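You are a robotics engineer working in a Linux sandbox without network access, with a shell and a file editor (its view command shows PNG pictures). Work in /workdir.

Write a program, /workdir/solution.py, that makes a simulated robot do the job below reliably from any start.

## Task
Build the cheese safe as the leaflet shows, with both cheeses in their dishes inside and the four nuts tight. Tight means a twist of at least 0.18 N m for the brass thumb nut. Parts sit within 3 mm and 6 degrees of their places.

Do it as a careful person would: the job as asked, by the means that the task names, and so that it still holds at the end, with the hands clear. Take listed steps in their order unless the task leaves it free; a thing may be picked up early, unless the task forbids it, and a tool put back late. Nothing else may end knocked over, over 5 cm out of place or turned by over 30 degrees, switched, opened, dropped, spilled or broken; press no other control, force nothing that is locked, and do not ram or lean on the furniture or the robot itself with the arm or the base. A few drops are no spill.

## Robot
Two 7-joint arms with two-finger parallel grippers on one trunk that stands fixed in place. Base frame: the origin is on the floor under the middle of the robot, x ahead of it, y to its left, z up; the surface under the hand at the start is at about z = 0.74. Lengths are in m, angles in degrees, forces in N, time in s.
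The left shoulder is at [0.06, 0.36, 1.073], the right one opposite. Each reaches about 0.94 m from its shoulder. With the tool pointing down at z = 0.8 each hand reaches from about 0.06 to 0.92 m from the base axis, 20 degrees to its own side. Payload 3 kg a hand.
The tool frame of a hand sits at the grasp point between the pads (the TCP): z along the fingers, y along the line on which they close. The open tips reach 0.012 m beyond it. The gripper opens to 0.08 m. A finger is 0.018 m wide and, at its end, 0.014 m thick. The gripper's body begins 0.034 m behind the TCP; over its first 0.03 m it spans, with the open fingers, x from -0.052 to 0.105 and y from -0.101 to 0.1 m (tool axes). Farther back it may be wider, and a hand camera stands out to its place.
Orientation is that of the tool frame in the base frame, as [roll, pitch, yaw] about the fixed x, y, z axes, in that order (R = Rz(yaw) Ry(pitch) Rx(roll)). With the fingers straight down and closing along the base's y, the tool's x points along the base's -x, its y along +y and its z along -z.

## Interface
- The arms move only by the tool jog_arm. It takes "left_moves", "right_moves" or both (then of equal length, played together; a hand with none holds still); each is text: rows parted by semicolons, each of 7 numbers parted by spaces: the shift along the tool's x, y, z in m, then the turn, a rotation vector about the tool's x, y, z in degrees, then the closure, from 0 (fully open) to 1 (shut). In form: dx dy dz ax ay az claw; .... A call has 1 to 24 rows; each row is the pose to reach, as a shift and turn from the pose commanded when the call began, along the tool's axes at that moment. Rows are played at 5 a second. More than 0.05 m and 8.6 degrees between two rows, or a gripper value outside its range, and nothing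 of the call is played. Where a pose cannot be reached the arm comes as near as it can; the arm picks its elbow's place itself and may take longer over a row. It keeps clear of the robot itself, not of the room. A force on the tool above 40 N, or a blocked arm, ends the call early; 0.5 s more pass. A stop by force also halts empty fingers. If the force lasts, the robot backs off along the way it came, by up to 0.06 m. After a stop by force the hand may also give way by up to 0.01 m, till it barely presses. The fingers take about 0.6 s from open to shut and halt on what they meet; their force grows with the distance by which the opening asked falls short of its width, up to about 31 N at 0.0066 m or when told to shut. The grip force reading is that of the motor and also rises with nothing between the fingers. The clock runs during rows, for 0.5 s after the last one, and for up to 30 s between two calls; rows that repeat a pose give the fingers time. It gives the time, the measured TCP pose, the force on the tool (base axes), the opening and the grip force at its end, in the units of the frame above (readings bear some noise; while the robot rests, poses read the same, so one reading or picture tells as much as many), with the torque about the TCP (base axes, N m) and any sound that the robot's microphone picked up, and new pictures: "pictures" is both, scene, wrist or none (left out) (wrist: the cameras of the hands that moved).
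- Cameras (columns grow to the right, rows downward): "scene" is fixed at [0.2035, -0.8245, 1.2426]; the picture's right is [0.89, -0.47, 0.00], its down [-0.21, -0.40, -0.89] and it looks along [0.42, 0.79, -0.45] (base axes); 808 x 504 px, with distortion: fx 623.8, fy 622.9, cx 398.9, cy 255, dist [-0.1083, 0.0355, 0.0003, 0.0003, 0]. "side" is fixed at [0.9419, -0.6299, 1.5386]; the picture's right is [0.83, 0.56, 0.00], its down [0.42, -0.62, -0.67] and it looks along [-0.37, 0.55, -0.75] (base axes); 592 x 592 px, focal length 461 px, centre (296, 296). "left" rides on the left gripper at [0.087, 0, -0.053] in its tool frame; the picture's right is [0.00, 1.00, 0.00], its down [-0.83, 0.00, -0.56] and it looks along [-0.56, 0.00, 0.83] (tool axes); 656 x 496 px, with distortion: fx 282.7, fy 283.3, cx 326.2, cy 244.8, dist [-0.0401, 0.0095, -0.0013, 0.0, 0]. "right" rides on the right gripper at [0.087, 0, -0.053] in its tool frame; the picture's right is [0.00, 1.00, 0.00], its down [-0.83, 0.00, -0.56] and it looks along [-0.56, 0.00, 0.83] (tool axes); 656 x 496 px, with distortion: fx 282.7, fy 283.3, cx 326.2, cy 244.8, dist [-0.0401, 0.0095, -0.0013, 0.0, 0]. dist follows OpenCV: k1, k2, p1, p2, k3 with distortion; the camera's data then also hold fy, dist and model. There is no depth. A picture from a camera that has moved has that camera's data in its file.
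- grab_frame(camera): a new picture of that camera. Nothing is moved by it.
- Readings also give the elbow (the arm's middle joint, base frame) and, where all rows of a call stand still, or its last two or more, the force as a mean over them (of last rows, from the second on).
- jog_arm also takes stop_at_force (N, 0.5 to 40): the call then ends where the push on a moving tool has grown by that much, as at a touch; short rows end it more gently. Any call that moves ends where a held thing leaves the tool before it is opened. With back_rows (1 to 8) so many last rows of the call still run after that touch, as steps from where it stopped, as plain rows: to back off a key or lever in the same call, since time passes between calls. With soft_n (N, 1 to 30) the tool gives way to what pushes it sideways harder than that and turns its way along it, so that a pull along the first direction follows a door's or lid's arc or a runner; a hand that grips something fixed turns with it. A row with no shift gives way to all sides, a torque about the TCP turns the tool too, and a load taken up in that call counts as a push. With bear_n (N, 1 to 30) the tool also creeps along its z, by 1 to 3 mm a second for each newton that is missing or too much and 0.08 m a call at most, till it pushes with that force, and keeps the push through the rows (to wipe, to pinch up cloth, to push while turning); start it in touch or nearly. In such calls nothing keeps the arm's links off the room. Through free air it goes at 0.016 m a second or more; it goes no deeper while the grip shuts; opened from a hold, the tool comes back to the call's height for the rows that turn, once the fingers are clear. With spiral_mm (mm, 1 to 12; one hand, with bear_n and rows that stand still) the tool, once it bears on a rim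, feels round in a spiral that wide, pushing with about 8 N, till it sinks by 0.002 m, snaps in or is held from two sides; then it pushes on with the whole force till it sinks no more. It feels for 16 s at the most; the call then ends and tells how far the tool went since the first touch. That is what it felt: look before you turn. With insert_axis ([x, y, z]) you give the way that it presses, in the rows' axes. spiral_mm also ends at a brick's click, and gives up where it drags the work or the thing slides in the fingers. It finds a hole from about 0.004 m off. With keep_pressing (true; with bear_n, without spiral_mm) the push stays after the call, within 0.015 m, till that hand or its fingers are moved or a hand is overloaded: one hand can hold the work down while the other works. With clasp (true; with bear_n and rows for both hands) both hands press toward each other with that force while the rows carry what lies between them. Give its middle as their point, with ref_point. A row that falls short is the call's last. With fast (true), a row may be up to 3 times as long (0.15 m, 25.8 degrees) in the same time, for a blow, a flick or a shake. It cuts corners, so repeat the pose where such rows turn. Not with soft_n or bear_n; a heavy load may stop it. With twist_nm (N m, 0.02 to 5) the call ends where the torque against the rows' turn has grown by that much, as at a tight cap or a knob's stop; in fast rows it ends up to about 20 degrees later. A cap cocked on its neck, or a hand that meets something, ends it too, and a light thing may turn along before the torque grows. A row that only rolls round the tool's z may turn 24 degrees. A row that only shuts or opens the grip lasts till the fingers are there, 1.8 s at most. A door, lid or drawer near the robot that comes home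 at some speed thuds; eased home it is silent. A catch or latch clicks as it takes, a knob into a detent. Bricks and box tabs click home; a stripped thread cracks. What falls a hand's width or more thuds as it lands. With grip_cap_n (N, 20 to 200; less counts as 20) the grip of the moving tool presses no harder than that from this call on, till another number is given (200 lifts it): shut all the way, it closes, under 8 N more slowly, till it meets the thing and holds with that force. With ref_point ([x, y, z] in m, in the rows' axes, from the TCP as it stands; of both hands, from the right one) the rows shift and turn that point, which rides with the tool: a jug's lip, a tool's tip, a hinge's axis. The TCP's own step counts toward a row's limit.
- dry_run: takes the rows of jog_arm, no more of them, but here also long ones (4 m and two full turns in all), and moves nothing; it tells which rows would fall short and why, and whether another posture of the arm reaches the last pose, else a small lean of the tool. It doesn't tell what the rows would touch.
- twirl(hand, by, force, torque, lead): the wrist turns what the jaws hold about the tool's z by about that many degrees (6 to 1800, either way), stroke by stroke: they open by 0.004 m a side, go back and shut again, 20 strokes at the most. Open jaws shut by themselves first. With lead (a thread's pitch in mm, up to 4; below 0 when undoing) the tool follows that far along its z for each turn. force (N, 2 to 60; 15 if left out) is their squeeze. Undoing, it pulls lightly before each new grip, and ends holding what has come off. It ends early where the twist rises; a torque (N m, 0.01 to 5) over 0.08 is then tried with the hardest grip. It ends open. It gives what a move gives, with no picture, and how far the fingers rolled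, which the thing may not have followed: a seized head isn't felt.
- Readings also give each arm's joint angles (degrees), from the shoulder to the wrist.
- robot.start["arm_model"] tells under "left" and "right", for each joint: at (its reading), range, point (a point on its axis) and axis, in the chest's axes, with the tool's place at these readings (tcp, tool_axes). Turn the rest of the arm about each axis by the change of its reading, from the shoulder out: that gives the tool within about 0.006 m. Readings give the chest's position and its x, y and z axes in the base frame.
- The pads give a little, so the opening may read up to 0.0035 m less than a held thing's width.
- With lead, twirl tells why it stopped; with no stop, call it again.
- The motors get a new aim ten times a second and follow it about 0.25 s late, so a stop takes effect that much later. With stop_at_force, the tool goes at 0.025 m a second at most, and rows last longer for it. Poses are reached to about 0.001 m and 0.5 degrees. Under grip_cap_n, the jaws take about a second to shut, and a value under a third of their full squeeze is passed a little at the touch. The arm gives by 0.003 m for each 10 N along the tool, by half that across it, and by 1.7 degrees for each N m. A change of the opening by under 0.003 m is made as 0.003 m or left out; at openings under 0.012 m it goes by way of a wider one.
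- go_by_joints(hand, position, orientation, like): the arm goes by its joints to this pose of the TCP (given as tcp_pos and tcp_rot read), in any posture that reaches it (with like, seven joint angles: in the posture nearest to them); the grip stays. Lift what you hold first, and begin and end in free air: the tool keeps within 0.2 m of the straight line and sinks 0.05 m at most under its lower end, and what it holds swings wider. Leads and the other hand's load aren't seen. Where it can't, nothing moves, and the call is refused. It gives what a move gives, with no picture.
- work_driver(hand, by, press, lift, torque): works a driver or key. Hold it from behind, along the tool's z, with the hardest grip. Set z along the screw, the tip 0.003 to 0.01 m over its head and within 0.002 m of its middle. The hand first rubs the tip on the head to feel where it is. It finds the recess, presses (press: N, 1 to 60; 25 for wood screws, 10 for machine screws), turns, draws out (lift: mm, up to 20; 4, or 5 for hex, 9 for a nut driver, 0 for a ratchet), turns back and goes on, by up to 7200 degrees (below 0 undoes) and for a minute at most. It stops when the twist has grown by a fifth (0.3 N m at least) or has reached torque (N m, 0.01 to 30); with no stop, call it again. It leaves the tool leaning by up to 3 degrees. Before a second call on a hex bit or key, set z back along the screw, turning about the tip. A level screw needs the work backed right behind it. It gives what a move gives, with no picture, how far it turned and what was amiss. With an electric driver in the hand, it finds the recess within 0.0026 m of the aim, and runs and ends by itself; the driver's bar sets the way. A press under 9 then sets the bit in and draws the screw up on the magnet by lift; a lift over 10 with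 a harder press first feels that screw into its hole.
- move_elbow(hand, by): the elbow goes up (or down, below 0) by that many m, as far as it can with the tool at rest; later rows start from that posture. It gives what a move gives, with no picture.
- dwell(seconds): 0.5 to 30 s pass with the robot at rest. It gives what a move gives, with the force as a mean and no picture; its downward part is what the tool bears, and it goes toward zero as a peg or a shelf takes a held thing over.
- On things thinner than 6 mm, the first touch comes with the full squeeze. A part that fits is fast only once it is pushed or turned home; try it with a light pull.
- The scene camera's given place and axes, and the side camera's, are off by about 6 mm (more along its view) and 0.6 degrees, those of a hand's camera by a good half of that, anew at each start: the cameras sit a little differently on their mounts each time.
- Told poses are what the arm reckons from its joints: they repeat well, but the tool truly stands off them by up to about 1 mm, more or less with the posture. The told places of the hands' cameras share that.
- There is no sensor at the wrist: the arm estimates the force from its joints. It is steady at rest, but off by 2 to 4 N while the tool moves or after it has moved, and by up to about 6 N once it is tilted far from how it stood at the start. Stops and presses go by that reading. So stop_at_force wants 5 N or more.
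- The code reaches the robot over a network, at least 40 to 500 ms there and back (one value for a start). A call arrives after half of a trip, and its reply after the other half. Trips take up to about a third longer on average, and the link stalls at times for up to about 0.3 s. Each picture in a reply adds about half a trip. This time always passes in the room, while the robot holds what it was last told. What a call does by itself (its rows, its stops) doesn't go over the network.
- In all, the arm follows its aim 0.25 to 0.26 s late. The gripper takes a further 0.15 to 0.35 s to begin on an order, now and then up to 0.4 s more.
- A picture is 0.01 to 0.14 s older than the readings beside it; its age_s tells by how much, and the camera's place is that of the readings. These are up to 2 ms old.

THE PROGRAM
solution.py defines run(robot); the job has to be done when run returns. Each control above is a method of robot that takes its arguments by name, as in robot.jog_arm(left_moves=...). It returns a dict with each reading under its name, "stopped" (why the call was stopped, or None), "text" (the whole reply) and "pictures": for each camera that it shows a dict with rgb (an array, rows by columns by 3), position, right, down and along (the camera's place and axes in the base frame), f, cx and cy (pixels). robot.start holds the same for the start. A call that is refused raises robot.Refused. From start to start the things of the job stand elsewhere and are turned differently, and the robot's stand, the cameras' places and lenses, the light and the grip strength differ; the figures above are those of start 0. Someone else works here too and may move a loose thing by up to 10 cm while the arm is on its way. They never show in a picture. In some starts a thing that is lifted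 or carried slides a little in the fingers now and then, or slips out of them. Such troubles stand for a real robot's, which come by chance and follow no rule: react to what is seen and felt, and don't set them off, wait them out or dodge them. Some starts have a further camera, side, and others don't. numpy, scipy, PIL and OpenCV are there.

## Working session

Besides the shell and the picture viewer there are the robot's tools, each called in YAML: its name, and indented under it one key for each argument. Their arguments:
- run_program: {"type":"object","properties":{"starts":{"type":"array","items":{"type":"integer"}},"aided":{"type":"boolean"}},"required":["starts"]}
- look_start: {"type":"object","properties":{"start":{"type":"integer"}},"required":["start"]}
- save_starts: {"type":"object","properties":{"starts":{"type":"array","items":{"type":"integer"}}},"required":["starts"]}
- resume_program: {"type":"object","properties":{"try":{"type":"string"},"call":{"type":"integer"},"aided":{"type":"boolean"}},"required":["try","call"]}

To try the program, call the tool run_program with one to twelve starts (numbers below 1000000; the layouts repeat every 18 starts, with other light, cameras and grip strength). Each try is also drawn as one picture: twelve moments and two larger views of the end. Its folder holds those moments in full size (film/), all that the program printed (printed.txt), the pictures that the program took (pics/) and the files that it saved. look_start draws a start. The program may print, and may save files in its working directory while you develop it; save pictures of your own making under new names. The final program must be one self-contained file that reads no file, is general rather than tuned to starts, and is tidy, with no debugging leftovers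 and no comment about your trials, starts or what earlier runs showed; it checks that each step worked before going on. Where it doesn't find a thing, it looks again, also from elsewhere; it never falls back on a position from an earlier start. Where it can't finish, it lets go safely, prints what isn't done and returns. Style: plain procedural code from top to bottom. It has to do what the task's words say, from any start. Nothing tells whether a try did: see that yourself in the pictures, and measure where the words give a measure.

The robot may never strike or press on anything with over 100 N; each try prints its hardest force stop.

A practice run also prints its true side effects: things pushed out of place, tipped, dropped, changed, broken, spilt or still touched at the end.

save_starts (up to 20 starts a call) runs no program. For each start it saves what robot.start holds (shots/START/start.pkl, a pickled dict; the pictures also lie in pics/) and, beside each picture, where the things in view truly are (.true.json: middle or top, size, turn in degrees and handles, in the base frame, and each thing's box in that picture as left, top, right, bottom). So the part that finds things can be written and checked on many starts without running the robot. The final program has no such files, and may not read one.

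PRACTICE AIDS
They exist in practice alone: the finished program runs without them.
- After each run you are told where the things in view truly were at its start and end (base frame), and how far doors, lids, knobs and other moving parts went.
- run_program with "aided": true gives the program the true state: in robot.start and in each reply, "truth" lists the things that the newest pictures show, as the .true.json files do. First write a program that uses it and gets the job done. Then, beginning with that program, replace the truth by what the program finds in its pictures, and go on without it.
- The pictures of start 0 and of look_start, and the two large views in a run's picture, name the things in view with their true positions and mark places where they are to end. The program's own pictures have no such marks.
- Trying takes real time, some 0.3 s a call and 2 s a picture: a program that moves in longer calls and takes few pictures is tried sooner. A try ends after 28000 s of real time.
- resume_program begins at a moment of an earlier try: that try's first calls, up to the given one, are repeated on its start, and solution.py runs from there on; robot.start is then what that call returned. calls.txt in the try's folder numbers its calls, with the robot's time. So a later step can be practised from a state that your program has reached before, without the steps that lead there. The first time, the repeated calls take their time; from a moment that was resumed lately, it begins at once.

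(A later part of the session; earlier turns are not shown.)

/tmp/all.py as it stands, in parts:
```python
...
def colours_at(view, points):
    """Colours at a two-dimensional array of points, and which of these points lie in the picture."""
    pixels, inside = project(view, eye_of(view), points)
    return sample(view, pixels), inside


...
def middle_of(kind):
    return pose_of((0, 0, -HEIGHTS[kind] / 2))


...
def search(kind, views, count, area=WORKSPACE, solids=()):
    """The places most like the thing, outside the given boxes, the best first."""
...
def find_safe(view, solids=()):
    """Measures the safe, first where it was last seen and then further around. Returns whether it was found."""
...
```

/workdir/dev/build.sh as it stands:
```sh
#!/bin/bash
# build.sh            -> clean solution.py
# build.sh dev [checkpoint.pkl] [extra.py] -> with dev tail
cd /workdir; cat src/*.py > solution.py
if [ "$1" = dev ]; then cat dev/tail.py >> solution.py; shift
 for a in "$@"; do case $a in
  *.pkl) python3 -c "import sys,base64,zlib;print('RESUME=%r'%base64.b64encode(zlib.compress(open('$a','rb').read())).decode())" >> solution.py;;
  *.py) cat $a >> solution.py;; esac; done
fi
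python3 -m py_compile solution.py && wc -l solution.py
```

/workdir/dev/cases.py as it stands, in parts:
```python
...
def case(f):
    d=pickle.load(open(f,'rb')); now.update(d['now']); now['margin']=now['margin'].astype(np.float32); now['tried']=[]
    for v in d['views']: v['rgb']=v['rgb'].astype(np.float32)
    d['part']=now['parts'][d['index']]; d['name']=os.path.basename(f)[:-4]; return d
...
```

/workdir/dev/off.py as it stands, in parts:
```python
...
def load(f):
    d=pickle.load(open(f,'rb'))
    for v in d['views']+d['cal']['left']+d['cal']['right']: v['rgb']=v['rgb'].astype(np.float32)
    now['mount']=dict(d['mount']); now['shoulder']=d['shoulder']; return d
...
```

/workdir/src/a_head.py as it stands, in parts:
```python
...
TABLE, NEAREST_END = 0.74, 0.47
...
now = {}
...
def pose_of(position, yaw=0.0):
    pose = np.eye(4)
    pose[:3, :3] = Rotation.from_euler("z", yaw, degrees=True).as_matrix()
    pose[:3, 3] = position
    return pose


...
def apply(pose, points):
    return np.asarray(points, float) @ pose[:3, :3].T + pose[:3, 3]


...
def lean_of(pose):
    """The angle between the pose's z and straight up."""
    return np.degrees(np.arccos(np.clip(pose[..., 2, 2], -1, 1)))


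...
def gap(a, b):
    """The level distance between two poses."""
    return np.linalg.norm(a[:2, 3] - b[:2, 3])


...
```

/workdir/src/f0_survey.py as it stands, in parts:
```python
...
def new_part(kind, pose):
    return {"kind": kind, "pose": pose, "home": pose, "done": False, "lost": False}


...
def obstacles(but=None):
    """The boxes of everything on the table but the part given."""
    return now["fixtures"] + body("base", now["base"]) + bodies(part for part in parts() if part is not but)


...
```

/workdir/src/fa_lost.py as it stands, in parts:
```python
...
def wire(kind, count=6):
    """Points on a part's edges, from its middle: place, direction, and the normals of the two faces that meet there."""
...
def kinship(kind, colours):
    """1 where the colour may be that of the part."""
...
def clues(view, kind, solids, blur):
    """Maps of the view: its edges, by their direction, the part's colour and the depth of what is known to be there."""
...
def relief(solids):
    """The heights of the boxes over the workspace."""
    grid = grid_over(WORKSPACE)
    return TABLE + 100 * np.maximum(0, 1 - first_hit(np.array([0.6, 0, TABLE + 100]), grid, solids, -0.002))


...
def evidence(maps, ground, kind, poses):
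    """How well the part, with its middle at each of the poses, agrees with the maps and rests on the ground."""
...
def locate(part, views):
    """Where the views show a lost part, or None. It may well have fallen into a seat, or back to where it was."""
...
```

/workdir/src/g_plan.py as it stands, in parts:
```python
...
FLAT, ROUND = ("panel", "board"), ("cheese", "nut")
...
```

```bash
cd /workdir && cat dev/cases.py dev/cmp.py && ls dev/cases | sed 's/\..*//' | sort -u | tr '\n' ' ' | head -c 5000; cat dev/tail.py
```

```text
# cases.py mk | loc PATTERN : library of dropped parts
exec(open('/workdir/dev/off.py').read())
import os
def pic(v): return (255*(np.clip(v['rgb'][:,:,::-1],0,255)/255.)**0.85).astype(np.uint8)
def case(f):
    d=pickle.load(open(f,'rb')); now.update(d['now']); now['margin']=now['margin'].astype(np.float32); now['tried']=[]
    for v in d['views']: v['rgb']=v['rgb'].astype(np.float32)
    d['part']=now['parts'][d['index']]; d['name']=os.path.basename(f)[:-4]; return d
def save(name,st,index,views,truth,src):
    for p in st['parts']: p.setdefault('lost',False)
    pickle.dump(dict(now=st,index=index,views=views,truth=truth,src=src),open('/workdir/dev/cases/%s_%s.pkl'%(st['parts'][index]['kind'],name),'wb'))
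def found(d): return pickle.load(open('/workdir/dev/cases/%s.loc'%d['name'],'rb'))
if sys.argv[1:2]==['mk21']:
    for f in sorted(glob.glob('runs/021_*/drop*.pkl')):
        d=pickle.load(open(f,'rb')); D=os.path.dirname(f); n=os.path.basename(f)[4:7]; cp=pickle.load(open(D+'/cp%s.pkl'%n,'rb'))
        homes=[v for v in (pickle.load(open(g,'rb')) for g in sorted(glob.glob(D+'/v0[34]*.pkl'))) if v['now']['parts']][0]['now']['parts']
        p=d['part']; p['lost']=True; cp['parts'].append(p)
        for k in set(h['kind'] for h in homes):
            hs=[h['pose'] for h in homes if h['kind']==k]; ps=[q for q in cp['parts'] if q['kind']==k]
            for q in sorted(ps,key=lambda q:min(np.linalg.norm(q['pose']-h) for h in hs)):
                i=int(np.argmin([np.linalg.norm((q['pose']-h)[:2,3]) for h in hs])); q['home']=hs.pop(i)
        save(D.split('start')[1]+'_'+n,cp,len(cp['parts'])-1,d['views'],None,(D,int(n)))
if sys.argv[1:2]==['mk']:
    import re
    for D in sorted(glob.glob('runs/%s_*'%sys.argv[2])):
        L=open(D+'/log.txt').read()
        for a,b in re.findall(r'\[(\d+)\] CHECKPOINT find_again.*?\[(\d+)\] EVENT   ->',L,re.S):
            cp=pickle.load(open(D+'/cp%03d.pkl'%int(a),'rb')); vs=[pickle.load(open(g,'rb')) for g in sorted(glob.glob(D+'/v*.pkl')) if int(a)<int(g[-7:-4])<=int(b)]
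            p=vs[0]['locals'].get('part'); i=[k for k,q in enumerate(cp['parts']) if p is not None and np.allclose(q['pose'],p['pose'])]
            if i: save(D.split('start')[1]+'_%03d'%int(a),cp,i[0],[{k:x for k,x in v.items() if k not in('now','locals')} for v in vs[:3]],vs[2]['truth'],(D,int(a)))
if sys.argv[1:2]==['loc']:
    _bf=best_fit
    def best_fit(*a):
        r=_bf(*a); LOG.append(r[1]); return r
    for f in sorted(sum([glob.glob('dev/cases/%s*.pkl'%k) for k in sys.argv[2:]],[])):
        d=case(f); p=d['part']; LOG=[]; t=time.time()
        if gap(p['pose'],now['base'])<0.15: find_safe(d['views'][-1])
        q=locate(p,d['views']); pickle.dump(q,open(f[:-4]+'.loc','wb'))
        print(d['name'],'%.0fs'%(time.time()-t),np.round(LOG,2),None if q is None else 'lean %.0f z %.0f'%(lean_of(q),((q@middle_of(p['kind']))[2,3]-TABLE)*1e3),flush=True)
exec(open('/workdir/dev/off.py').read())
import os
for l in sum([open(f).read().strip().split('\n') for f in sys.argv[1:]],[]):
    n=l.split()[0]; k=n.split('_')[0]; o='dev/oldloc/%s.loc'%n
    if not os.path.exists(o): print('NEW',l); continue
    a,b=pickle.load(open(o,'rb')),pickle.load(open('dev/cases/%s.loc'%n,'rb'))
    if (a is None)!=(b is None) or a is not None and (distance(a@middle_of(k),b@middle_of(k))>.003 or abs(lean_of(a)-lean_of(b))>15): print('CHANGED',l,'was',a is not None and (lean_of(a).round(),(a@middle_of(k))[:3,3]),b is not None and (b@middle_of(k))[:3,3])
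board_115_167 board_199_164 board_200_267 board_203_218 board_206_170 board_209_202 board_210_169 board_213_167 board_214_224 board_215_278 board_400_224 board_402_210 board_404_338 board_405_233 board_510_203 board_512_383 board_512_396 board_512_410 board_512_423 board_512_437 board_512_451 board_512_465 board_512_479 board_512_493 board_512_507 board_512_521 board_512_535 board_512_549 board_512_563 board_512_577 board_512_591 board_512_605 board_512_619 board_512_633 board_512_647 board_512_661 board_512_675 board_512_689 board_512_703 board_515_277 cheese_115_065 cheese_200_061 cheese_203_063 cheese_206_063 cheese_209_068 cheese_210_067 cheese_213_062 cheese_214_064 cheese_402_085 cheese_403_070 cheese_404_040 cheese_404_078 cheese_405_100 cheese_500_071 cheese_502_054 cheese_502_073 cheese_511_070 cheese_511_086 cheese_512_059 cheese_512_086 cheese_513_103 cheese_514_083 cheese_514_119 cheese_515_040 nut_115_048 nut_115_201 nut_199_043 nut_199_199 nut_200_042 nut_200_299 nut_203_043 nut_203_255 nut_206_043 nut_209_047 nut_209_239 nut_210_049 nut_210_204 nut_213_041 nut_213_203 nut_214_044 nut_214_259 nut_215_047 nut_401_306 nut_404_569 nut_502_332 nut_502_396 nut_502_420 nut_504_279 nut_504_313 nut_504_336 nut_505_066 nut_505_103 nut_505_126 nut_505_155 nut_505_178 nut_510_329 nut_510_368 nut_510_405 nut_511_431 nut_511_453 nut_511_476 nut_511_525 nut_511_561 nut_513_702 nut_513_721 nut_513_758 nut_515_495 nut_515_536 panel_115_183 panel_199_180 panel_200_282 panel_203_236 panel_206_186 panel_209_219 panel_210_187 panel_213_183 panel_214_241 panel_215_294 panel_400_277 panel_400_303 panel_404_372 panel_404_409 panel_405_268 panel_405_287 panel_405_305 panel_511_335 panel_513_268 panel_513_290 panel_513_307 panel_513_325 panel_513_342 panel_513_358 panel_513_375 panel_513_393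 panel_513_409 panel_513_423 panel_513_439 panel_513_456 panel_513_539 panel_513_568 panel_513_586 panel_514_427 panel_514_447 panel_514_483 panel_514_511 panel_515_329 panel_515_373 panel_515_420 post_115_133 post_199_087 post_200_233 post_203_175 post_206_135 post_209_166 post_210_135 post_213_134 post_214_188 post_215_123 post_400_152 post_403_107 post_404_117 post_404_172 post_404_203 post_404_226 post_404_255 post_405_145 post_505_293 post_510_117 post_511_141 post_511_163 post_511_209 post_512_126 post_512_212 post_512_237 post_512_278 post_512_321 post_513_125 post_513_178 post_513_196 post_514_157 post_514_181 post_514_225 post_514_288 post_514_329 post_514_365 post_515_126 post_515_157 post_515_236 roof_404_466 roof_404_480 roof_505_407 roof_505_427 roof_510_292 roof_511_393 roof_513_650 roof_515_462 

# ===== dev tail =====
import pickle, copy, sys, time as _time
np.set_printoptions(precision=1, suppress=True, linewidth=200)
DEV = {'n': 0, 'views': 0, 'grasp': (0, None)}
def say(*a): print('[%d]' % DEV['n'], *a, file=DEV.setdefault('log', None) or DEV.__setitem__('log', open('log.txt', 'w', buffering=1)) or DEV['log'])
def event(*a): say('EVENT', *a); DEV.setdefault('events', []).append('[%d] ' % DEV['n'] + ' '.join(map(str, a)))
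class Spy:
    def __init__(s, r): s._r = r; s.start = r.start; s.Refused = r.Refused
    def __getattr__(s, name):
        f = getattr(s._r, name)
        def g(**k):
            DEV['n'] += 1
            r = f(**k)
            if r.get('truth'): DEV['truth'] = r['truth']
            if 'grip_cap_n' in k: DEV['grasp'] = (r['time'], DEV.get('kind'))
            st = r.get('stopped')
            if st:
                if 'left the tool' in st or 'left the' in st: event('SLIP', DEV['grasp'][1], '%.1fs' % (r['time'] - DEV['grasp'][0]), [np.array(r[h + '_tcp_pos']) * 1e3 for h in HANDS if h + '_moves' in k]); say(st)
                elif 'as much as was asked' in st or 'twist' in st: say(name, 'stop:', st[:70], {q: r[q] for q in ('fingers rolled',) if q in r})
                else: event(name, 'STOPPED', st[:150])
            extra = [l for l in r['text'].split('\n') if not l.startswith(('time', 'left_', 'right_', 'chest', 'stops so', 'stopped', 'truth')) and 'joints allow a turn' not in l[:40]]
            if name == 'go_by_joints': say('STRAIGHTEN', k['hand'], np.round(now['reply'][k['hand'] + '_joint angles']), np.round(r[k['hand'] + '_joint angles']))
            if any('leant' in l for l in extra): event(extra)
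            for h in HANDS:
                if h + '_moves' in k or k.get('hand') == h:
                    open('track.txt', 'a').write('%d %s %s t=%.1f p %s rot %s w %.1f F %s elbow %s q %s\n' % (DEV['n'], sys._getframe(2).f_code.co_name, h[0], r['time'], np.array(r[h + '_tcp_pos']) * 1e3, np.array(r[h + '_tcp_rot']), r[h + '_gripper_width'] * 1e3, np.array(r[h + '_ft_force']), np.round(np.array(r[h + '_elbow']) * 1e3).astype(int), np.round(r[h + '_joint angles']).astype(int)))
            if extra and name != 'grab_frame': say(name, extra[:4].__repr__()[:300])
            return r
        return g
def state():
    return copy.deepcopy({k: v for k, v in now.items() if k not in ('robot', 'reply', 'margin')})
_look = look
def look(name):
    v = _look(name); DEV['views'] += 1
    d = dict(v); d['rgb'] = v['rgb'].astype(np.float16); d['now'] = state(); d['call'] = DEV['n']; d['truth'] = DEV.get('truth')
    f = sys._getframe(1)
    if f.f_code.co_name in ('inspect', 'look_over'): f = f.f_back
    d['caller'] = f.f_code.co_name; L = f.f_locals
    d['locals'] = copy.deepcopy({k: L[k] for k in ('kind', 'held', 'seat', 'part', 'plan', 'target') if k in L})
    pickle.dump(d, open('v%03d.pkl' % DEV['n'], 'wb'))
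    return v
_fit = fit
def fit(views, shape, pose, doubt, *a, **k):
    p, q = _fit(views, shape, pose, doubt, *a, **k)
    if (len(views) == 1 or k.get('calibrate')) and sys._getframe(1).f_code.co_name != 'best_fit':
        d = inverse(pose) @ p
        say('   fit %s/%s share %.2f d %s rot %s at %s' % (sys._getframe(1).f_code.co_name, getattr(shape, '__name__', ''), q, d[:3, 3] * 1e3, Rotation.from_matrix(d[:3, :3]).as_rotvec(degrees=True), p[:3, 3] * 1e3))
    return p, q
def checkpoint(label=''):
    d = state(); d['margin'] = now.get('margin'); d['n'] = DEV['n']
    if d['margin'] is not None: d['margin'] = d['margin'].astype(np.float16)
    pickle.dump(d, open('cp%03d.pkl' % DEV['n'], 'wb')); say('CHECKPOINT %s t=%.0f' % (label, now['reply']['time']))
def watch(name, before=None, after=None):
    f = globals().get(name)
    if f is None: return
    def g(*a, **k):
        if before: before(*a, **k)
        r = f(*a, **k)
        if after: after(r, *a, **k)
        return r
    g.__name__ = name; globals()[name] = g
for _n in ('fit_part', 'set_aside', 'tighten'): watch(_n, lambda part, *a, _n=_n, **k: (DEV.update(kind=part['kind'], part=part, stage=_n), checkpoint(_n + ' ' + part['kind'])), lambda r, part, *a, _n=_n, **k: r or (say if _n == 'tighten' else event)(_n, part['kind'], 'FAILED'))
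watch('arrange', lambda: checkpoint('arrange'))
watch('slide_base', lambda s: (DEV.update(kind='base'), say('slide', (s - now['base'])[:3, 3] * 1e3)))
watch('take', lambda part, p: say('  plan', part['kind'], p['hand'], p['grip']['yaw'], p['grip']['tilt'], p['grip']['key'], round(p['cost'], 1), 'tool tilt %.0f -> %.0f' % (tilt_of(part['pose'] @ p['pick']), tilt_of(p['target'] @ p['grip']['pose'])), 'target', p['target'][:3, 3] * 1e3, 'lean %.0f' % lean_of(p['target'])))
watch('plan_to_ease', None, lambda p, part, *a: event('ease', part['kind'], 'lean %.0f' % lean_of(part['pose']), p and '-> %.0f cost %.1f' % (lean_of(p['target']), p['cost'])))
watch('plan_to_drag', None, lambda r, part: event('drag', part['kind'], r and (r[0], 'tilt %.0f' % tilt_of(r[1]), r[2][:2] * 1e3)))
watch('best_fit', None, lambda r, *a: say('  best_fit %.2f' % r[1]))
watch('grasp', None, lambda r, part, plan: r or event('grasp failed', part['kind']))
watch('find_again', lambda part, *a: (event('find_again', part['kind'], part['pose'][:3, 3] * 1e3), checkpoint('find_again')), lambda r, part, *a: event('  ->', r, (part['pose'] @ middle_of(part['kind']))[:3, 3] * 1e3, 'lean %.0f' % lean_of(part['pose']), [(t['centre'], t['tilt']) for t in [true_near(part['kind'], part['pose'][:3, 3])] if t]))
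watch('insert', None, lambda r, kind, hand, seat, held, feel: (say if r else event)('  insert', kind, r, (tool(hand) - seat @ inverse(held))[:3, 3] * 1e3, force(hand)))
watch('set_down', lambda part, *a: say('set_down', part['kind']), lambda r, part, plan, t: say('  set_down', r, (tool(plan['hand']) @ plan['held'] - t)[:3, 3] * 1e3))
TRUE = {'cheese': 'cured', 'post': 'post', 'panel': 'gauze', 'board': 'board', 'roof': 'roof', 'nut': 'nut', 'base': 'safe base'}
def true_near(kind, p):
    ts = [t for t in DEV.get('truth') or [] if TRUE[kind] in t['name']]
    return min(ts, key=lambda t: np.linalg.norm(t['centre'] - p), default=None)
def middle(kind): return np.array([0, 0, 0.008 if kind == 'roof' else -HEIGHTS[kind] / 2])
def after_in_hand(h, view, kind, held):
    c = apply(view['tool'] @ h, middle(kind)); t = true_near(kind, c)
    if t:
        true = apply(inverse(view['tool']), t['centre']); e = (apply(h, middle(kind)) - true) * 1e3; s = (true - apply(held, middle(kind))) * 1e3
        (event if np.linalg.norm(s) > 3 or np.linalg.norm(e) > 2.5 else say)('  in_hand', kind, 'err', e, 'slid', s, 'tilt', t['tilt'], 'fitted %.1f' % lean_of(view['tool'] @ h))
watch('in_hand', None, after_in_hand)
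def after_sits(r, part):
    if not r:
        if DEV['n'] > DEV['sits']: event('not sits', part['kind'])
        return
    k = part['kind']; b = true_near('base', now['base'][:3, 3]); t = true_near(k, apply(part['pose'], middle(k)))
    if b and t:
        B = pose_of((*b['centre'][:2], TABLE), yaw_of(now['base'])); e = min([(t['centre'] - apply(B @ s, middle(k))) * 1e3 for s in seats(k) + [pose_of((0, 0, 0), 180) @ q for q in seats(k)]], key=np.linalg.norm)
        (event if np.linalg.norm(e) > 2.5 else say)('  true seat err', k, e, 'yaw %.0f' % wrap(t['yaw'] - yaw_of(part['pose']), 360 if k == 'post' else 90), 'tilt', t['tilt'], 'base err', (now['base'] - B)[:2, 3] * 1e3)
watch('sits', lambda part: DEV.update(sits=DEV['n']), after_sits)
watch('find_safe', None, lambda r, *a: r or event('safe not found'))
watch('scan_wide', lambda *a: event('scan_wide'))
def restore(robot, d):
    DEV['n'] = d.pop('n'); now.update(d); now['robot'] = robot; now['reply'] = robot.start; now.setdefault('tried', [])
    for p in now['parts']: p.setdefault('lost', False); p.setdefault('home', p['pose'])
def resumed(robot):
    print(build())
    for hand in HANDS: rest(hand)
_run = run
def run(robot):
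    robot = Spy(robot); t0 = _time.process_time()
    try:
        if 'RESUME' in globals():
            import base64, zlib
            restore(robot, pickle.loads(zlib.decompress(base64.b64decode(RESUME)))); resumed(robot)
        else:
            _run(robot)
    except Exception:
        import traceback; event('CRASH', traceback.format_exc()[-500:])
    finally:
        open('events.txt', 'w').write('\n'.join(DEV.get('events', [])) + '\n'); print('\n'.join(e[:170] for e in DEV.get('events', [])[:DEV.get('show', 16)]))
        print('END t=%.0f calls %d views %d cpu %.0f' % (now['reply']['time'], DEV['n'], DEV['views'], _time.process_time() - t0))
```

```bash
cd /workdir && cp -r src src_bak5 && cat dev/ed.py && awk 'length > 120 {print FILENAME":"FNR": "length": "$0}' src/*.py
```

```text
def sub(p,a,b):
    p='/workdir/src/'+p; s=open(p).read(); assert s.count(a)==1,(p,a,s.count(a)); open(p,'w').write(s.replace(a,b))
def cut(p,a,b,new):
    """replaces from the start of a up to (not including) b; b None = to the end"""
    p='/workdir/src/'+p; s=open(p).read(); i=s.index(a); j=len(s) if b is None else s.index(b,i+1); open(p,'w').write(s[:i]+new+s[j:])
src/a_head.py:28: 123: CHEESE_PROFILE = np.array([(0, 0), (0.0238, -0.0002), (0.0271, -0.005), (0.0271, -0.0338), (0.0246, -0.0378), (0, -0.038)])
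src/a_head.py:157: 121:         level = pose_of(frame[:3, 3], yaw_of(frame)) if abs(frame[2, 0]) < 0.7 else pose_of(frame[:3, 3], heading(frame))
src/b_motion.py:112: 122:         bend = FOREARM_SKEW + np.arccos(np.minimum(1, (span ** 2 + FOREARM ** 2 - UPPER_ARM ** 2) / (2 * span * FOREARM)))
src/b_motion.py:134: 125:     balls += [(x, y, z, 0.024) for y in np.linspace(-0.08, 0.08, 9) for x, z in ((0, -0.058), (0.01, -0.09), (-0.01, -0.09))]
src/c_vision.py:10: 121:     view = {"name": name, "rgb": cv2.GaussianBlur(picture["rgb"].astype(np.float32), (0, 0), 0.7) * now["balance"][name],
src/c_vision.py:108: 127:     return np.vstack([rim[facing(rim, eye) | whole] for rim, whole in rims] + [flanks(eye, (0, 0), radius, low, high, ANY, 6)])
src/d_shapes.py:92: 121: HALVES = {"post": (POST_HALF, POST_HALF), "panel": (PANEL_HALF, PANEL_THICK / 2), "board": (PANEL_HALF, PANEL_THICK / 2),
src/e_search.py:97: 122:                 (along < LEAFLET_HALF + 0.05) & (v > -0.015) & (v < np.where(along > LEAFLET_HALF + 0.005, 0.03, -0.003)))
src/e_search.py:179: 121:     """The post's pose, flipped if it stands on its head. The seam beside its bore runs along y on top, along x below."""
src/e_search.py:181: 124:     lights = (np.log(colours_at(view, apply(post, spots))[0] + 10).mean((1, 2)) for spots in (lines, lines[..., [1, 0, 2]]))
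src/f0_survey.py:65: 123:     pose, share = fit(views, base_outline, now["base"], (0.01, 0.01, 0, 0, 0, 3), (12, 8, 5, 4, 3, 2, 1.5), calibrate=True)
src/fa_lost.py:32: 121:     depth = first_hit(eye[:3, 3], apply(eye, np.dstack([rays, np.ones(rays.shape[:2])])), view["solids"] + solids, 0.002)
src/fa_lost.py:99: 121:     """Likely poses of a part that was lost near its last pose: many guesses, of which the best are bettered by trial."""
src/fa_lost.py:125: 125:     turns = [turned(y=slant) for slant in range(0, full, 180)] + [turned(z=yaw) @ turned(y=90) for yaw in range(0, full, 45)]
src/fa_lost.py:136: 123:         pose, share = fit(views, shape, pose, (0.004, 0.004, 0.004, 6, 6, 6 * (kind not in ROUND)), (6, 3, 2, 1.5), solids)
src/fa_lost.py:159: 122:         fits.append(best_fit(kind, views, [top_up(kind, pose, last) for pose in hunt(kind, views, last, solids)], solids))
src/g_plan.py:132: 121:     return [turn @ pose_of((0, ROD_OFFSET, SILL_TOP + PANEL_HEIGHT)) for turn in quarters[::2 if kind == "board" else 1]]
src/g_plan.py:214: 121:     costs = (np.linalg.norm((grid - part["pose"][:3, 3])[:, :2], axis=1) + 5 * np.maximum(0, np.abs(spans - 0.54) - 0.16)
src/g_plan.py:242: 124:         for cost, index, grip in grips_at(hand, kind, [grip for grip in grips(kind) if grip["key"] in puts], poses, solids):
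src/g_plan.py:279: 126:         clear = np.array([box_distance(solid, rim + np.linspace(0, 1, 30)[:, None, None] * shift).min(1) for solid in solids])
src/h_handle.py:34: 124:                 now["base"] = fit([view], tips_outline, now["base"], (0.0007, 0.0007, 0, 0, 0, 0.3), (3, 2, 1.5), hiding)[0]
src/h_handle.py:82: 121:     """Lowers the fingertips onto what they should meet at the goal, and presses lightly. Returns whether they met it."""
src/h_handle.py:185: 122:     if holding(hand, plan["grip"]["width"]) and (travel(hand, above, load_of(kind, plan["held"])) or still_holding(plan)):
src/h_handle.py:242: 123:                     and insert(kind, hand, now["base"] @ seat, plan["held"], attempt > 0 and kind not in ("cheese", *FLAT))
src/h_handle.py:365: 124:     if move(hand, within_reach(hand, raised(goal, TABLE + 0.2)), shifted(goal, 0.025 * UP), settle=1) and lower(hand, goal):
src/h_handle.py:396: 124:     hand = min(HANDS, key=lambda hand: 3 * gap(tool(hand), nut["pose"]) + pose_costs(hand, poses[hand], 0.045, [], 0.05)[0])
```

```bash
cd /workdir && export OMP_NUM_THREADS=1 && cat dev/off.py && dev/build.sh && timeout 560 python3 dev/cases.py loc cheese_5 cheese_40 2>&1 | tail -20
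```

```text
import sys,glob,pickle,numpy as np,cv2,time
np.set_printoptions(precision=4,suppress=True,linewidth=170)
for f in sorted(glob.glob('/workdir/src/*.py')): exec(compile(open(f).read(),f,'exec'),globals())
def load(f):
    d=pickle.load(open(f,'rb'))
    for v in d['views']+d['cal']['left']+d['cal']['right']: v['rgb']=v['rgb'].astype(np.float32)
    now['mount']=dict(d['mount']); now['shoulder']=d['shoulder']; return d
def tr(truth,name): return [t for t in truth if name in t['name']]
def draw(view,shape,pose,solids=(),scale=2,im=None,reach=1.5):
    if im is None: im=cv2.resize((255*(np.clip(view['rgb'][:,:,::-1],0,255)/255.)**0.75).astype(np.uint8),None,fx=scale,fy=scale,interpolation=cv2.INTER_CUBIC)
    eye=eye_of(view); pts,pix,nn,ok=match_edges(view,eye,shape,pose,reach,solids); uv=project(view,eye,apply(pose,pts))[0]
    for a,b,o in zip(uv,pix,ok):
        cv2.circle(im,tuple(np.round((a+.5)*scale-.5).astype(int)),1,(0,255,0) if o and np.linalg.norm(a-b)<.8 else (0,0,255),-1)
    return im
def calib(d):
    t=tr(d['truth'],'base')[0]; b=pose_of((*t['centre'][:2],TABLE),t['yaw'])
    for h in HANDS:
        m0=now['mount'][h].copy()
        p,q=fit(d['cal'][h],base_outline,b,(.01,.01,0,0,0,3),(12,8,5,3,2,1.5),calibrate=True)
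        d['cal_'+h]=(p,q,(now['mount'][h]-m0)[:3,3]*1e3)
    return p
def lv(f):
    """loads a logged view and the state that went with it"""
    v=pickle.load(open(f,'rb')); v['rgb']=v['rgb'].astype(np.float32); now.update(v['now']); L=v['locals']
    if 'part' in L:
        same=[p for p in now['parts'] if np.allclose(p['pose'],L['part']['pose'])]
        if same: L['part']=same[0]
    return v
def sheet(ims,nc,f='/workdir/dev/v.png'):
    H=max(i.shape[0] for i in ims); W=max(i.shape[1] for i in ims)
    ims=[cv2.copyMakeBorder(i,0,H-i.shape[0],0,W-i.shape[1],0) for i in ims]
    while len(ims)%nc: ims.append(np.zeros_like(ims[0]))
    cv2.imwrite(f,np.vstack([np.hstack(ims[i:i+nc]) for i in range(0,len(ims),nc)]))
def crop(im,v,p,r,scale=2):
    c=((project(v,eye_of(v),np.array(p)[None])[0][0]+.5)*scale).astype(int); r=np.broadcast_to(r,2)*scale
    im=cv2.copyMakeBorder(im,r[1],r[1],r[0],r[0],0); c=np.clip(c,0,[im.shape[1]-2*r[0],im.shape[0]-2*r[1]]); return im[c[1]:c[1]+2*r[1],c[0]:c[0]+2*r[0]]
2027 solution.py
cheese_402_085 20s [0.64 0.64] lean 1 z 18
cheese_403_070 21s [0.72 0.73] lean 1 z 18
cheese_404_040 20s [0.65 0.65] lean 1 z 18
cheese_404_078 21s [0.63 0.63] lean 0 z 18
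cheese_405_100 21s [0.7 0.7] lean 1 z 19
cheese_500_071 20s [0.63 0.65] lean 0 z 18
cheese_502_054 21s [0.68 0.69] lean 40 z 32
cheese_502_073 20s [0.6  0.59] lean 0 z 18
cheese_511_070 21s [0.7  0.73] lean 0 z 19
cheese_511_086 2s [0.75] lean 1 z 19
cheese_512_059 20s [0.54 0.54] None
cheese_512_086 20s [0.56 0.58] lean 1 z 20
cheese_513_103 20s [0.72 0.71] lean 1 z 42
cheese_514_083 23s [0.68 0.68] lean 1 z 19
cheese_514_119 24s [0.71 0.71] lean 1 z 18
cheese_515_040 22s [0.74 0.76] lean 1 z 19
```

```bash
cd /workdir && export OMP_NUM_THREADS=1 && cat > dev/z9.py <<'E'
import sys; sys.argv=sys.argv[:1]
exec(open('/workdir/dev/cases.py').read())
_bf=best_fit
def best_fit(*a):
    r=_bf(*a); LOG.append(r[1]); return r
for n in 'post_510_117 post_512_126 nut_115_048 nut_505_066 nut_200_042 panel_511_335 board_510_203 nut_510_329 post_403_107 nut_214_044'.split():
    d=case('dev/cases/%s.pkl'%n); LOG=[]
    p=d['part']; fake=new_part('cheese',pose_of((*p['pose'][:2,3],TABLE+0.1)))
    now['parts'].append(fake)
    q=locate(fake,d['views']); print(n,np.round(LOG,2),flush=True)
E
timeout 560 python3 dev/z9.py
```

```text
post_510_117 [0.42 0.47]
post_512_126 [0.4  0.37]
nut_115_048 [0.57 0.43]
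nut_505_066 [0.35 0.51]
nut_200_042 [0.52 0.53]
panel_511_335 [0.42 0.57]
board_510_203 [0.47 0.34]
nut_510_329 [0.36 0.33]
post_403_107 [0.39 0.34]
nut_214_044 [0.55 0.19]
```

```bash
cd /workdir && export OMP_NUM_THREADS=1 && cat > dev/z9.py <<'E'
import sys; sys.argv=sys.argv[:1]
exec(open('/workdir/dev/cases.py').read())
_bf=best_fit
def best_fit(*a):
    r=_bf(*a); LOG.append(r); return r
out=[]
for n in sys.stdin.read().split():
    d=case('dev/cases/%s.pkl'%n); LOG=[]
    p=d['part']
    if p['kind']!='cheese':
        p=new_part('cheese',pose_of((*p['pose'][:2,3],TABLE+0.1))); now['parts'].append(p)
    elif gap(p['pose'],now['base'])<0.15: find_safe(d['views'][-1])
    locate(p,d['views']); so=obstacles(p)
    maps=[clues(v,'cheese',so,1.2) for v in d['views']]; g=relief(so)
    for pose,m in LOG:
        if pose is None: continue
        mid=pose@middle_of('cheese')
        pts=apply(mid,wire('cheese')[None,:,:3]*0.6)
        cols=np.vstack([c[i] for c,i in (colours_at(v,pts) for v in d['views'])])
        print(n,'%.2f ev %.2f kin %.2f'%(m,evidence(maps,g,'cheese',mid[None])[0],kinship('cheese',cols).mean()),np.median(cols/cols[:,:1],0)[1:].round(2),(mid[:3,3]*1e3).round(),'%.0f'%lean_of(pose),flush=True)
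E
(echo post_510_117 post_512_126 nut_115_048 nut_505_066 nut_200_042 panel_511_335 board_510_203 nut_214_044 | timeout 560 python3 dev/z9.py > /tmp/a.txt) & (echo cheese_512_059 cheese_512_086 cheese_502_073 cheese_500_071 cheese_502_054 cheese_404_078 cheese_402_085 cheese_513_103 cheese_203_063 cheese_209_068| timeout 560 python3 dev/z9.py > /tmp/b.txt); wait; cat /tmp/a.txt /tmp/b.txt
```

```text
post_510_117 0.42 ev -0.35 kin 0.23 [1.01 0.66] [617. 433. 820.] 85
post_510_117 0.47 ev -0.12 kin 0.77 [0.77 0.42] [525. 145. 823.] 88
post_512_126 0.40 ev -0.37 kin 0.15 [1.13 0.8 ] [434. 250. 819.] 91
post_512_126 0.37 ev 0.03 kin 0.49 [0.79 0.56] [760.  82. 774.] 40
nut_115_048 0.57 ev -0.39 kin 0.00 [0.9  0.79] [538. 102. 770.] 1
nut_115_048 0.43 ev -0.01 kin 0.98 [0.7  0.39] [724. 303. 827.] 92
nut_505_066 0.35 ev -0.11 kin 0.71 [0.72 0.43] [ 457. -250.  823.] 89
nut_505_066 0.51 ev 0.03 kin 0.68 [0.74 0.43] [ 670. -288.  780.] 45
nut_200_042 0.52 ev -0.60 kin 0.25 [0.9  0.77] [628.  15. 780.] 92
nut_200_042 0.53 ev -0.13 kin 0.97 [0.71 0.36] [ 479. -236.  780.] 90
panel_511_335 0.42 ev -0.33 kin 0.11 [0.93 0.69] [646. 368. 820.] 89
panel_511_335 0.57 ev 0.01 kin 1.00 [0.62 0.27] [508. 192. 800.] 51
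board_510_203 0.47 ev -0.12 kin 0.73 [0.69 0.39] [838. 473. 819.] 91
board_510_203 0.34 ev 0.01 kin 0.61 [0.77 0.42] [566. 162. 811.] 2
nut_214_044 0.55 ev -0.46 kin 0.00 [0.91 0.81] [411. -89. 770.] 5
nut_214_044 0.19 ev 0.01 kin 0.90 [0.72 0.42] [566. 407. 775.] 115
cheese_512_059 0.54 ev 0.15 kin 1.00 [0.78 0.43] [ 455. -264.  759.] 1
cheese_512_059 0.54 ev 0.19 kin 1.00 [0.78 0.43] [ 455. -264.  759.] 1
cheese_512_086 0.56 ev 0.16 kin 1.00 [0.78 0.43] [ 455. -264.  760.] 1
cheese_512_086 0.58 ev 0.15 kin 1.00 [0.78 0.43] [ 455. -264.  760.] 1
cheese_502_073 0.60 ev 0.14 kin 0.99 [0.78 0.42] [ 442. -307.  758.] 0
cheese_502_073 0.59 ev 0.16 kin 0.99 [0.77 0.42] [ 442. -307.  758.] 0
cheese_500_071 0.63 ev 0.13 kin 0.99 [0.79 0.44] [ 356. -300.  758.] 0
cheese_500_071 0.65 ev 0.13 kin 0.99 [0.79 0.44] [ 356. -300.  758.] 0
cheese_502_054 0.68 ev 0.19 kin 1.00 [0.78 0.42] [ 442. -308.  759.] 1
cheese_502_054 0.69 ev 0.01 kin 0.94 [0.74 0.43] [ 761. -120.  772.] 40
cheese_404_078 0.63 ev 0.13 kin 1.00 [0.77 0.43] [ 466. -360.  758.] 0
cheese_404_078 0.63 ev 0.13 kin 1.00 [0.77 0.43] [ 466. -360.  758.] 0
cheese_402_085 0.64 ev 0.06 kin 1.00 [0.76 0.41] [430. -94. 758.] 1
cheese_402_085 0.64 ev 0.09 kin 1.00 [0.76 0.41] [430. -94. 758.] 1
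cheese_513_103 0.72 ev 0.07 kin 1.00 [0.75 0.4 ] [551. 102. 782.] 1
cheese_513_103 0.71 ev 0.07 kin 1.00 [0.75 0.4 ] [551. 102. 782.] 1
cheese_203_063 0.75 ev 0.14 kin 1.00 [0.77 0.42] [725.  34. 783.] 1
cheese_203_063 0.74 ev 0.13 kin 1.00 [0.77 0.42] [725.  34. 783.] 1
cheese_209_068 0.66 ev 0.14 kin 1.00 [0.77 0.42] [476. -17. 783.] 1
cheese_209_068 0.65 ev 0.12 kin 1.00 [0.77 0.42] [476. -17. 783.] 1
```

```bash
cd /workdir && export OMP_NUM_THREADS=1 && cat > dev/z10.py <<'E'
import sys; sys.argv=sys.argv[:1]
exec(open('/workdir/dev/cases.py').read())
res={}
for f in sorted(glob.glob('dev/cases/*.loc')):
    q=pickle.load(open(f,'rb'))
    if q is None: continue
    d=case(f[:-4]+'.pkl'); p=d['part']; k=p['kind']
    if gap(p['pose'],now['base'])<0.15: find_safe(d['views'][-1])
    so=obstacles(p); maps=[clues(v,k,so,1.2) for v in d['views']]; g=relief(so)
    m=best_fit(k,d['views'],[q],so)[1] if k not in ROUND else 0
    res.setdefault(k,[]).append('%s:%.2f/%.2f'%(d['name'].split('_',1)[1],m,evidence(maps,g,k,(q@middle_of(k))[None])[0]))
for k,v in res.items(): print(k,' '.join(v))
E
timeout 570 python3 dev/z10.py
```

```text
board 115_167:0.87/0.28 199_164:0.84/0.23 200_267:0.77/-0.03 203_218:0.87/0.12 206_170:0.84/0.24 209_202:0.73/0.12 210_169:0.84/0.27 213_167:0.76/-0.08 214_224:0.69/0.26 215_278:0.69/-0.03 400_224:0.71/-0.07 402_210:0.61/0.03 404_338:0.74/0.22 405_233:0.74/-0.04
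cheese 115_065:0.00/0.12 200_061:0.00/0.12 203_063:0.00/0.14 206_063:0.00/0.09 209_068:0.00/0.14 210_067:0.00/0.14 213_062:0.00/0.13 214_064:0.00/0.13 402_085:0.00/0.06 403_070:0.00/0.07 404_040:0.00/0.17 404_078:0.00/0.13 405_100:0.00/0.12 500_071:0.00/0.13 502_054:0.00/0.01 502_073:0.00/0.14 511_070:0.00/0.10 511_086:0.00/0.11 512_086:0.00/0.15 513_103:0.00/0.07 514_083:0.00/0.11 514_119:0.00/0.10 515_040:0.00/0.17
nut 115_048:0.00/0.10 115_201:0.00/0.11 199_043:0.00/0.03 199_199:0.00/-0.09 200_042:0.00/0.14 200_299:0.00/0.16 203_043:0.00/0.16 203_255:0.00/0.16 206_043:0.00/0.07 209_047:0.00/0.07 209_239:0.00/0.17 210_049:0.00/-0.05 210_204:0.00/0.15 213_041:0.00/-0.02 213_203:0.00/0.08 214_044:0.00/0.03 214_259:0.00/0.10 215_047:0.00/0.03 401_306:0.00/0.12 404_569:0.00/0.20 502_332:0.00/0.05 504_279:0.00/0.13 504_313:0.00/-0.06 504_336:0.00/0.07 505_066:0.00/0.14 505_103:0.00/0.21 505_126:0.00/-0.00 505_155:0.00/-0.02 505_178:0.00/0.15
panel 115_183:0.96/0.06 199_180:0.91/0.18 200_282:0.97/0.05 203_236:0.95/0.03 206_186:0.88/0.03 209_219:0.56/-0.13 210_187:0.94/0.07 213_183:0.80/0.27 214_241:0.84/0.37 215_294:0.94/0.18 400_277:0.84/0.49 400_303:0.96/0.09 404_372:0.94/0.08 404_409:0.84/0.07 405_268:0.74/0.37 405_287:0.86/0.24 405_305:0.76/-0.03
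post 115_133:0.88/0.43 199_087:0.91/0.10 200_233:0.89/0.17 203_175:0.92/0.18 206_135:0.81/0.30 209_166:0.90/0.28 210_135:0.90/0.33 213_134:0.87/0.17 214_188:0.68/0.32 215_123:0.86/0.23 400_152:0.91/0.31 403_107:0.89/0.27 404_117:0.82/0.03 404_172:0.00/0.01 404_203:0.84/0.30 404_226:0.81/0.11 404_255:0.86/0.51 405_145:0.87/0.10 505_293:0.86/0.20
roof 404_466:0.82/0.69 404_480:0.85/0.60 505_407:0.75/0.60 505_427:0.74/0.65
```

```bash
cd /workdir && python3 - <<'E'
import glob,re,collections
R=collections.defaultdict(list)
for D in sorted(glob.glob('runs/02[3-9]_*')+glob.glob('runs/03*_*')):
    try: L=open(D+'/log.txt').read().split('\n')
    except: continue
    k=None
    for l in L:
        m=re.search(r'  plan (\w+)',l)
        if m: k=m.group(1); continue
        m=re.search(r'fit standing/.*share ([\d.]+)',l)
        if m and k: R[k].append(float(m.group(1))); k=None
import numpy as np
for k,v in R.items(): print(k,len(v),sorted(v)[:22],np.median(v))
E
```

```text
cheese 65 [0.12, 0.29, 0.4, 0.5, 0.51, 0.53, 0.57, 0.6, 0.61, 0.63, 0.64, 0.64, 0.65, 0.66, 0.67, 0.69, 0.69, 0.69, 0.71, 0.71, 0.71, 0.71] 0.76
post 218 [0.54, 0.56, 0.56, 0.57, 0.58, 0.58, 0.59, 0.59, 0.59, 0.6, 0.61, 0.61, 0.62, 0.62, 0.62, 0.62, 0.62, 0.62, 0.62, 0.62, 0.62, 0.62] 0.86
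board 26 [0.49, 0.5, 0.55, 0.69, 0.73, 0.73, 0.73, 0.73, 0.76, 0.78, 0.78, 0.78, 0.79, 0.8, 0.81, 0.82, 0.82, 0.84, 0.84, 0.85, 0.85, 0.86] 0.795
panel 87 [0.17, 0.29, 0.31, 0.49, 0.56, 0.57, 0.61, 0.62, 0.63, 0.64, 0.64, 0.64, 0.65, 0.66, 0.67, 0.69, 0.69, 0.69, 0.7, 0.71, 0.71, 0.72] 0.77
roof 24 [0.0, 0.04, 0.67, 0.76, 0.76, 0.77, 0.78, 0.78, 0.78, 0.79, 0.79, 0.81, 0.81, 0.83, 0.86, 0.86, 0.86, 0.87, 0.88, 0.89, 0.9, 0.9] 0.81
nut 110 [0.13, 0.13, 0.21, 0.49, 0.51, 0.69, 0.71, 0.72, 0.72, 0.73, 0.73, 0.74, 0.74, 0.74, 0.74, 0.75, 0.76, 0.76, 0.77, 0.77, 0.77, 0.77] 0.81
```

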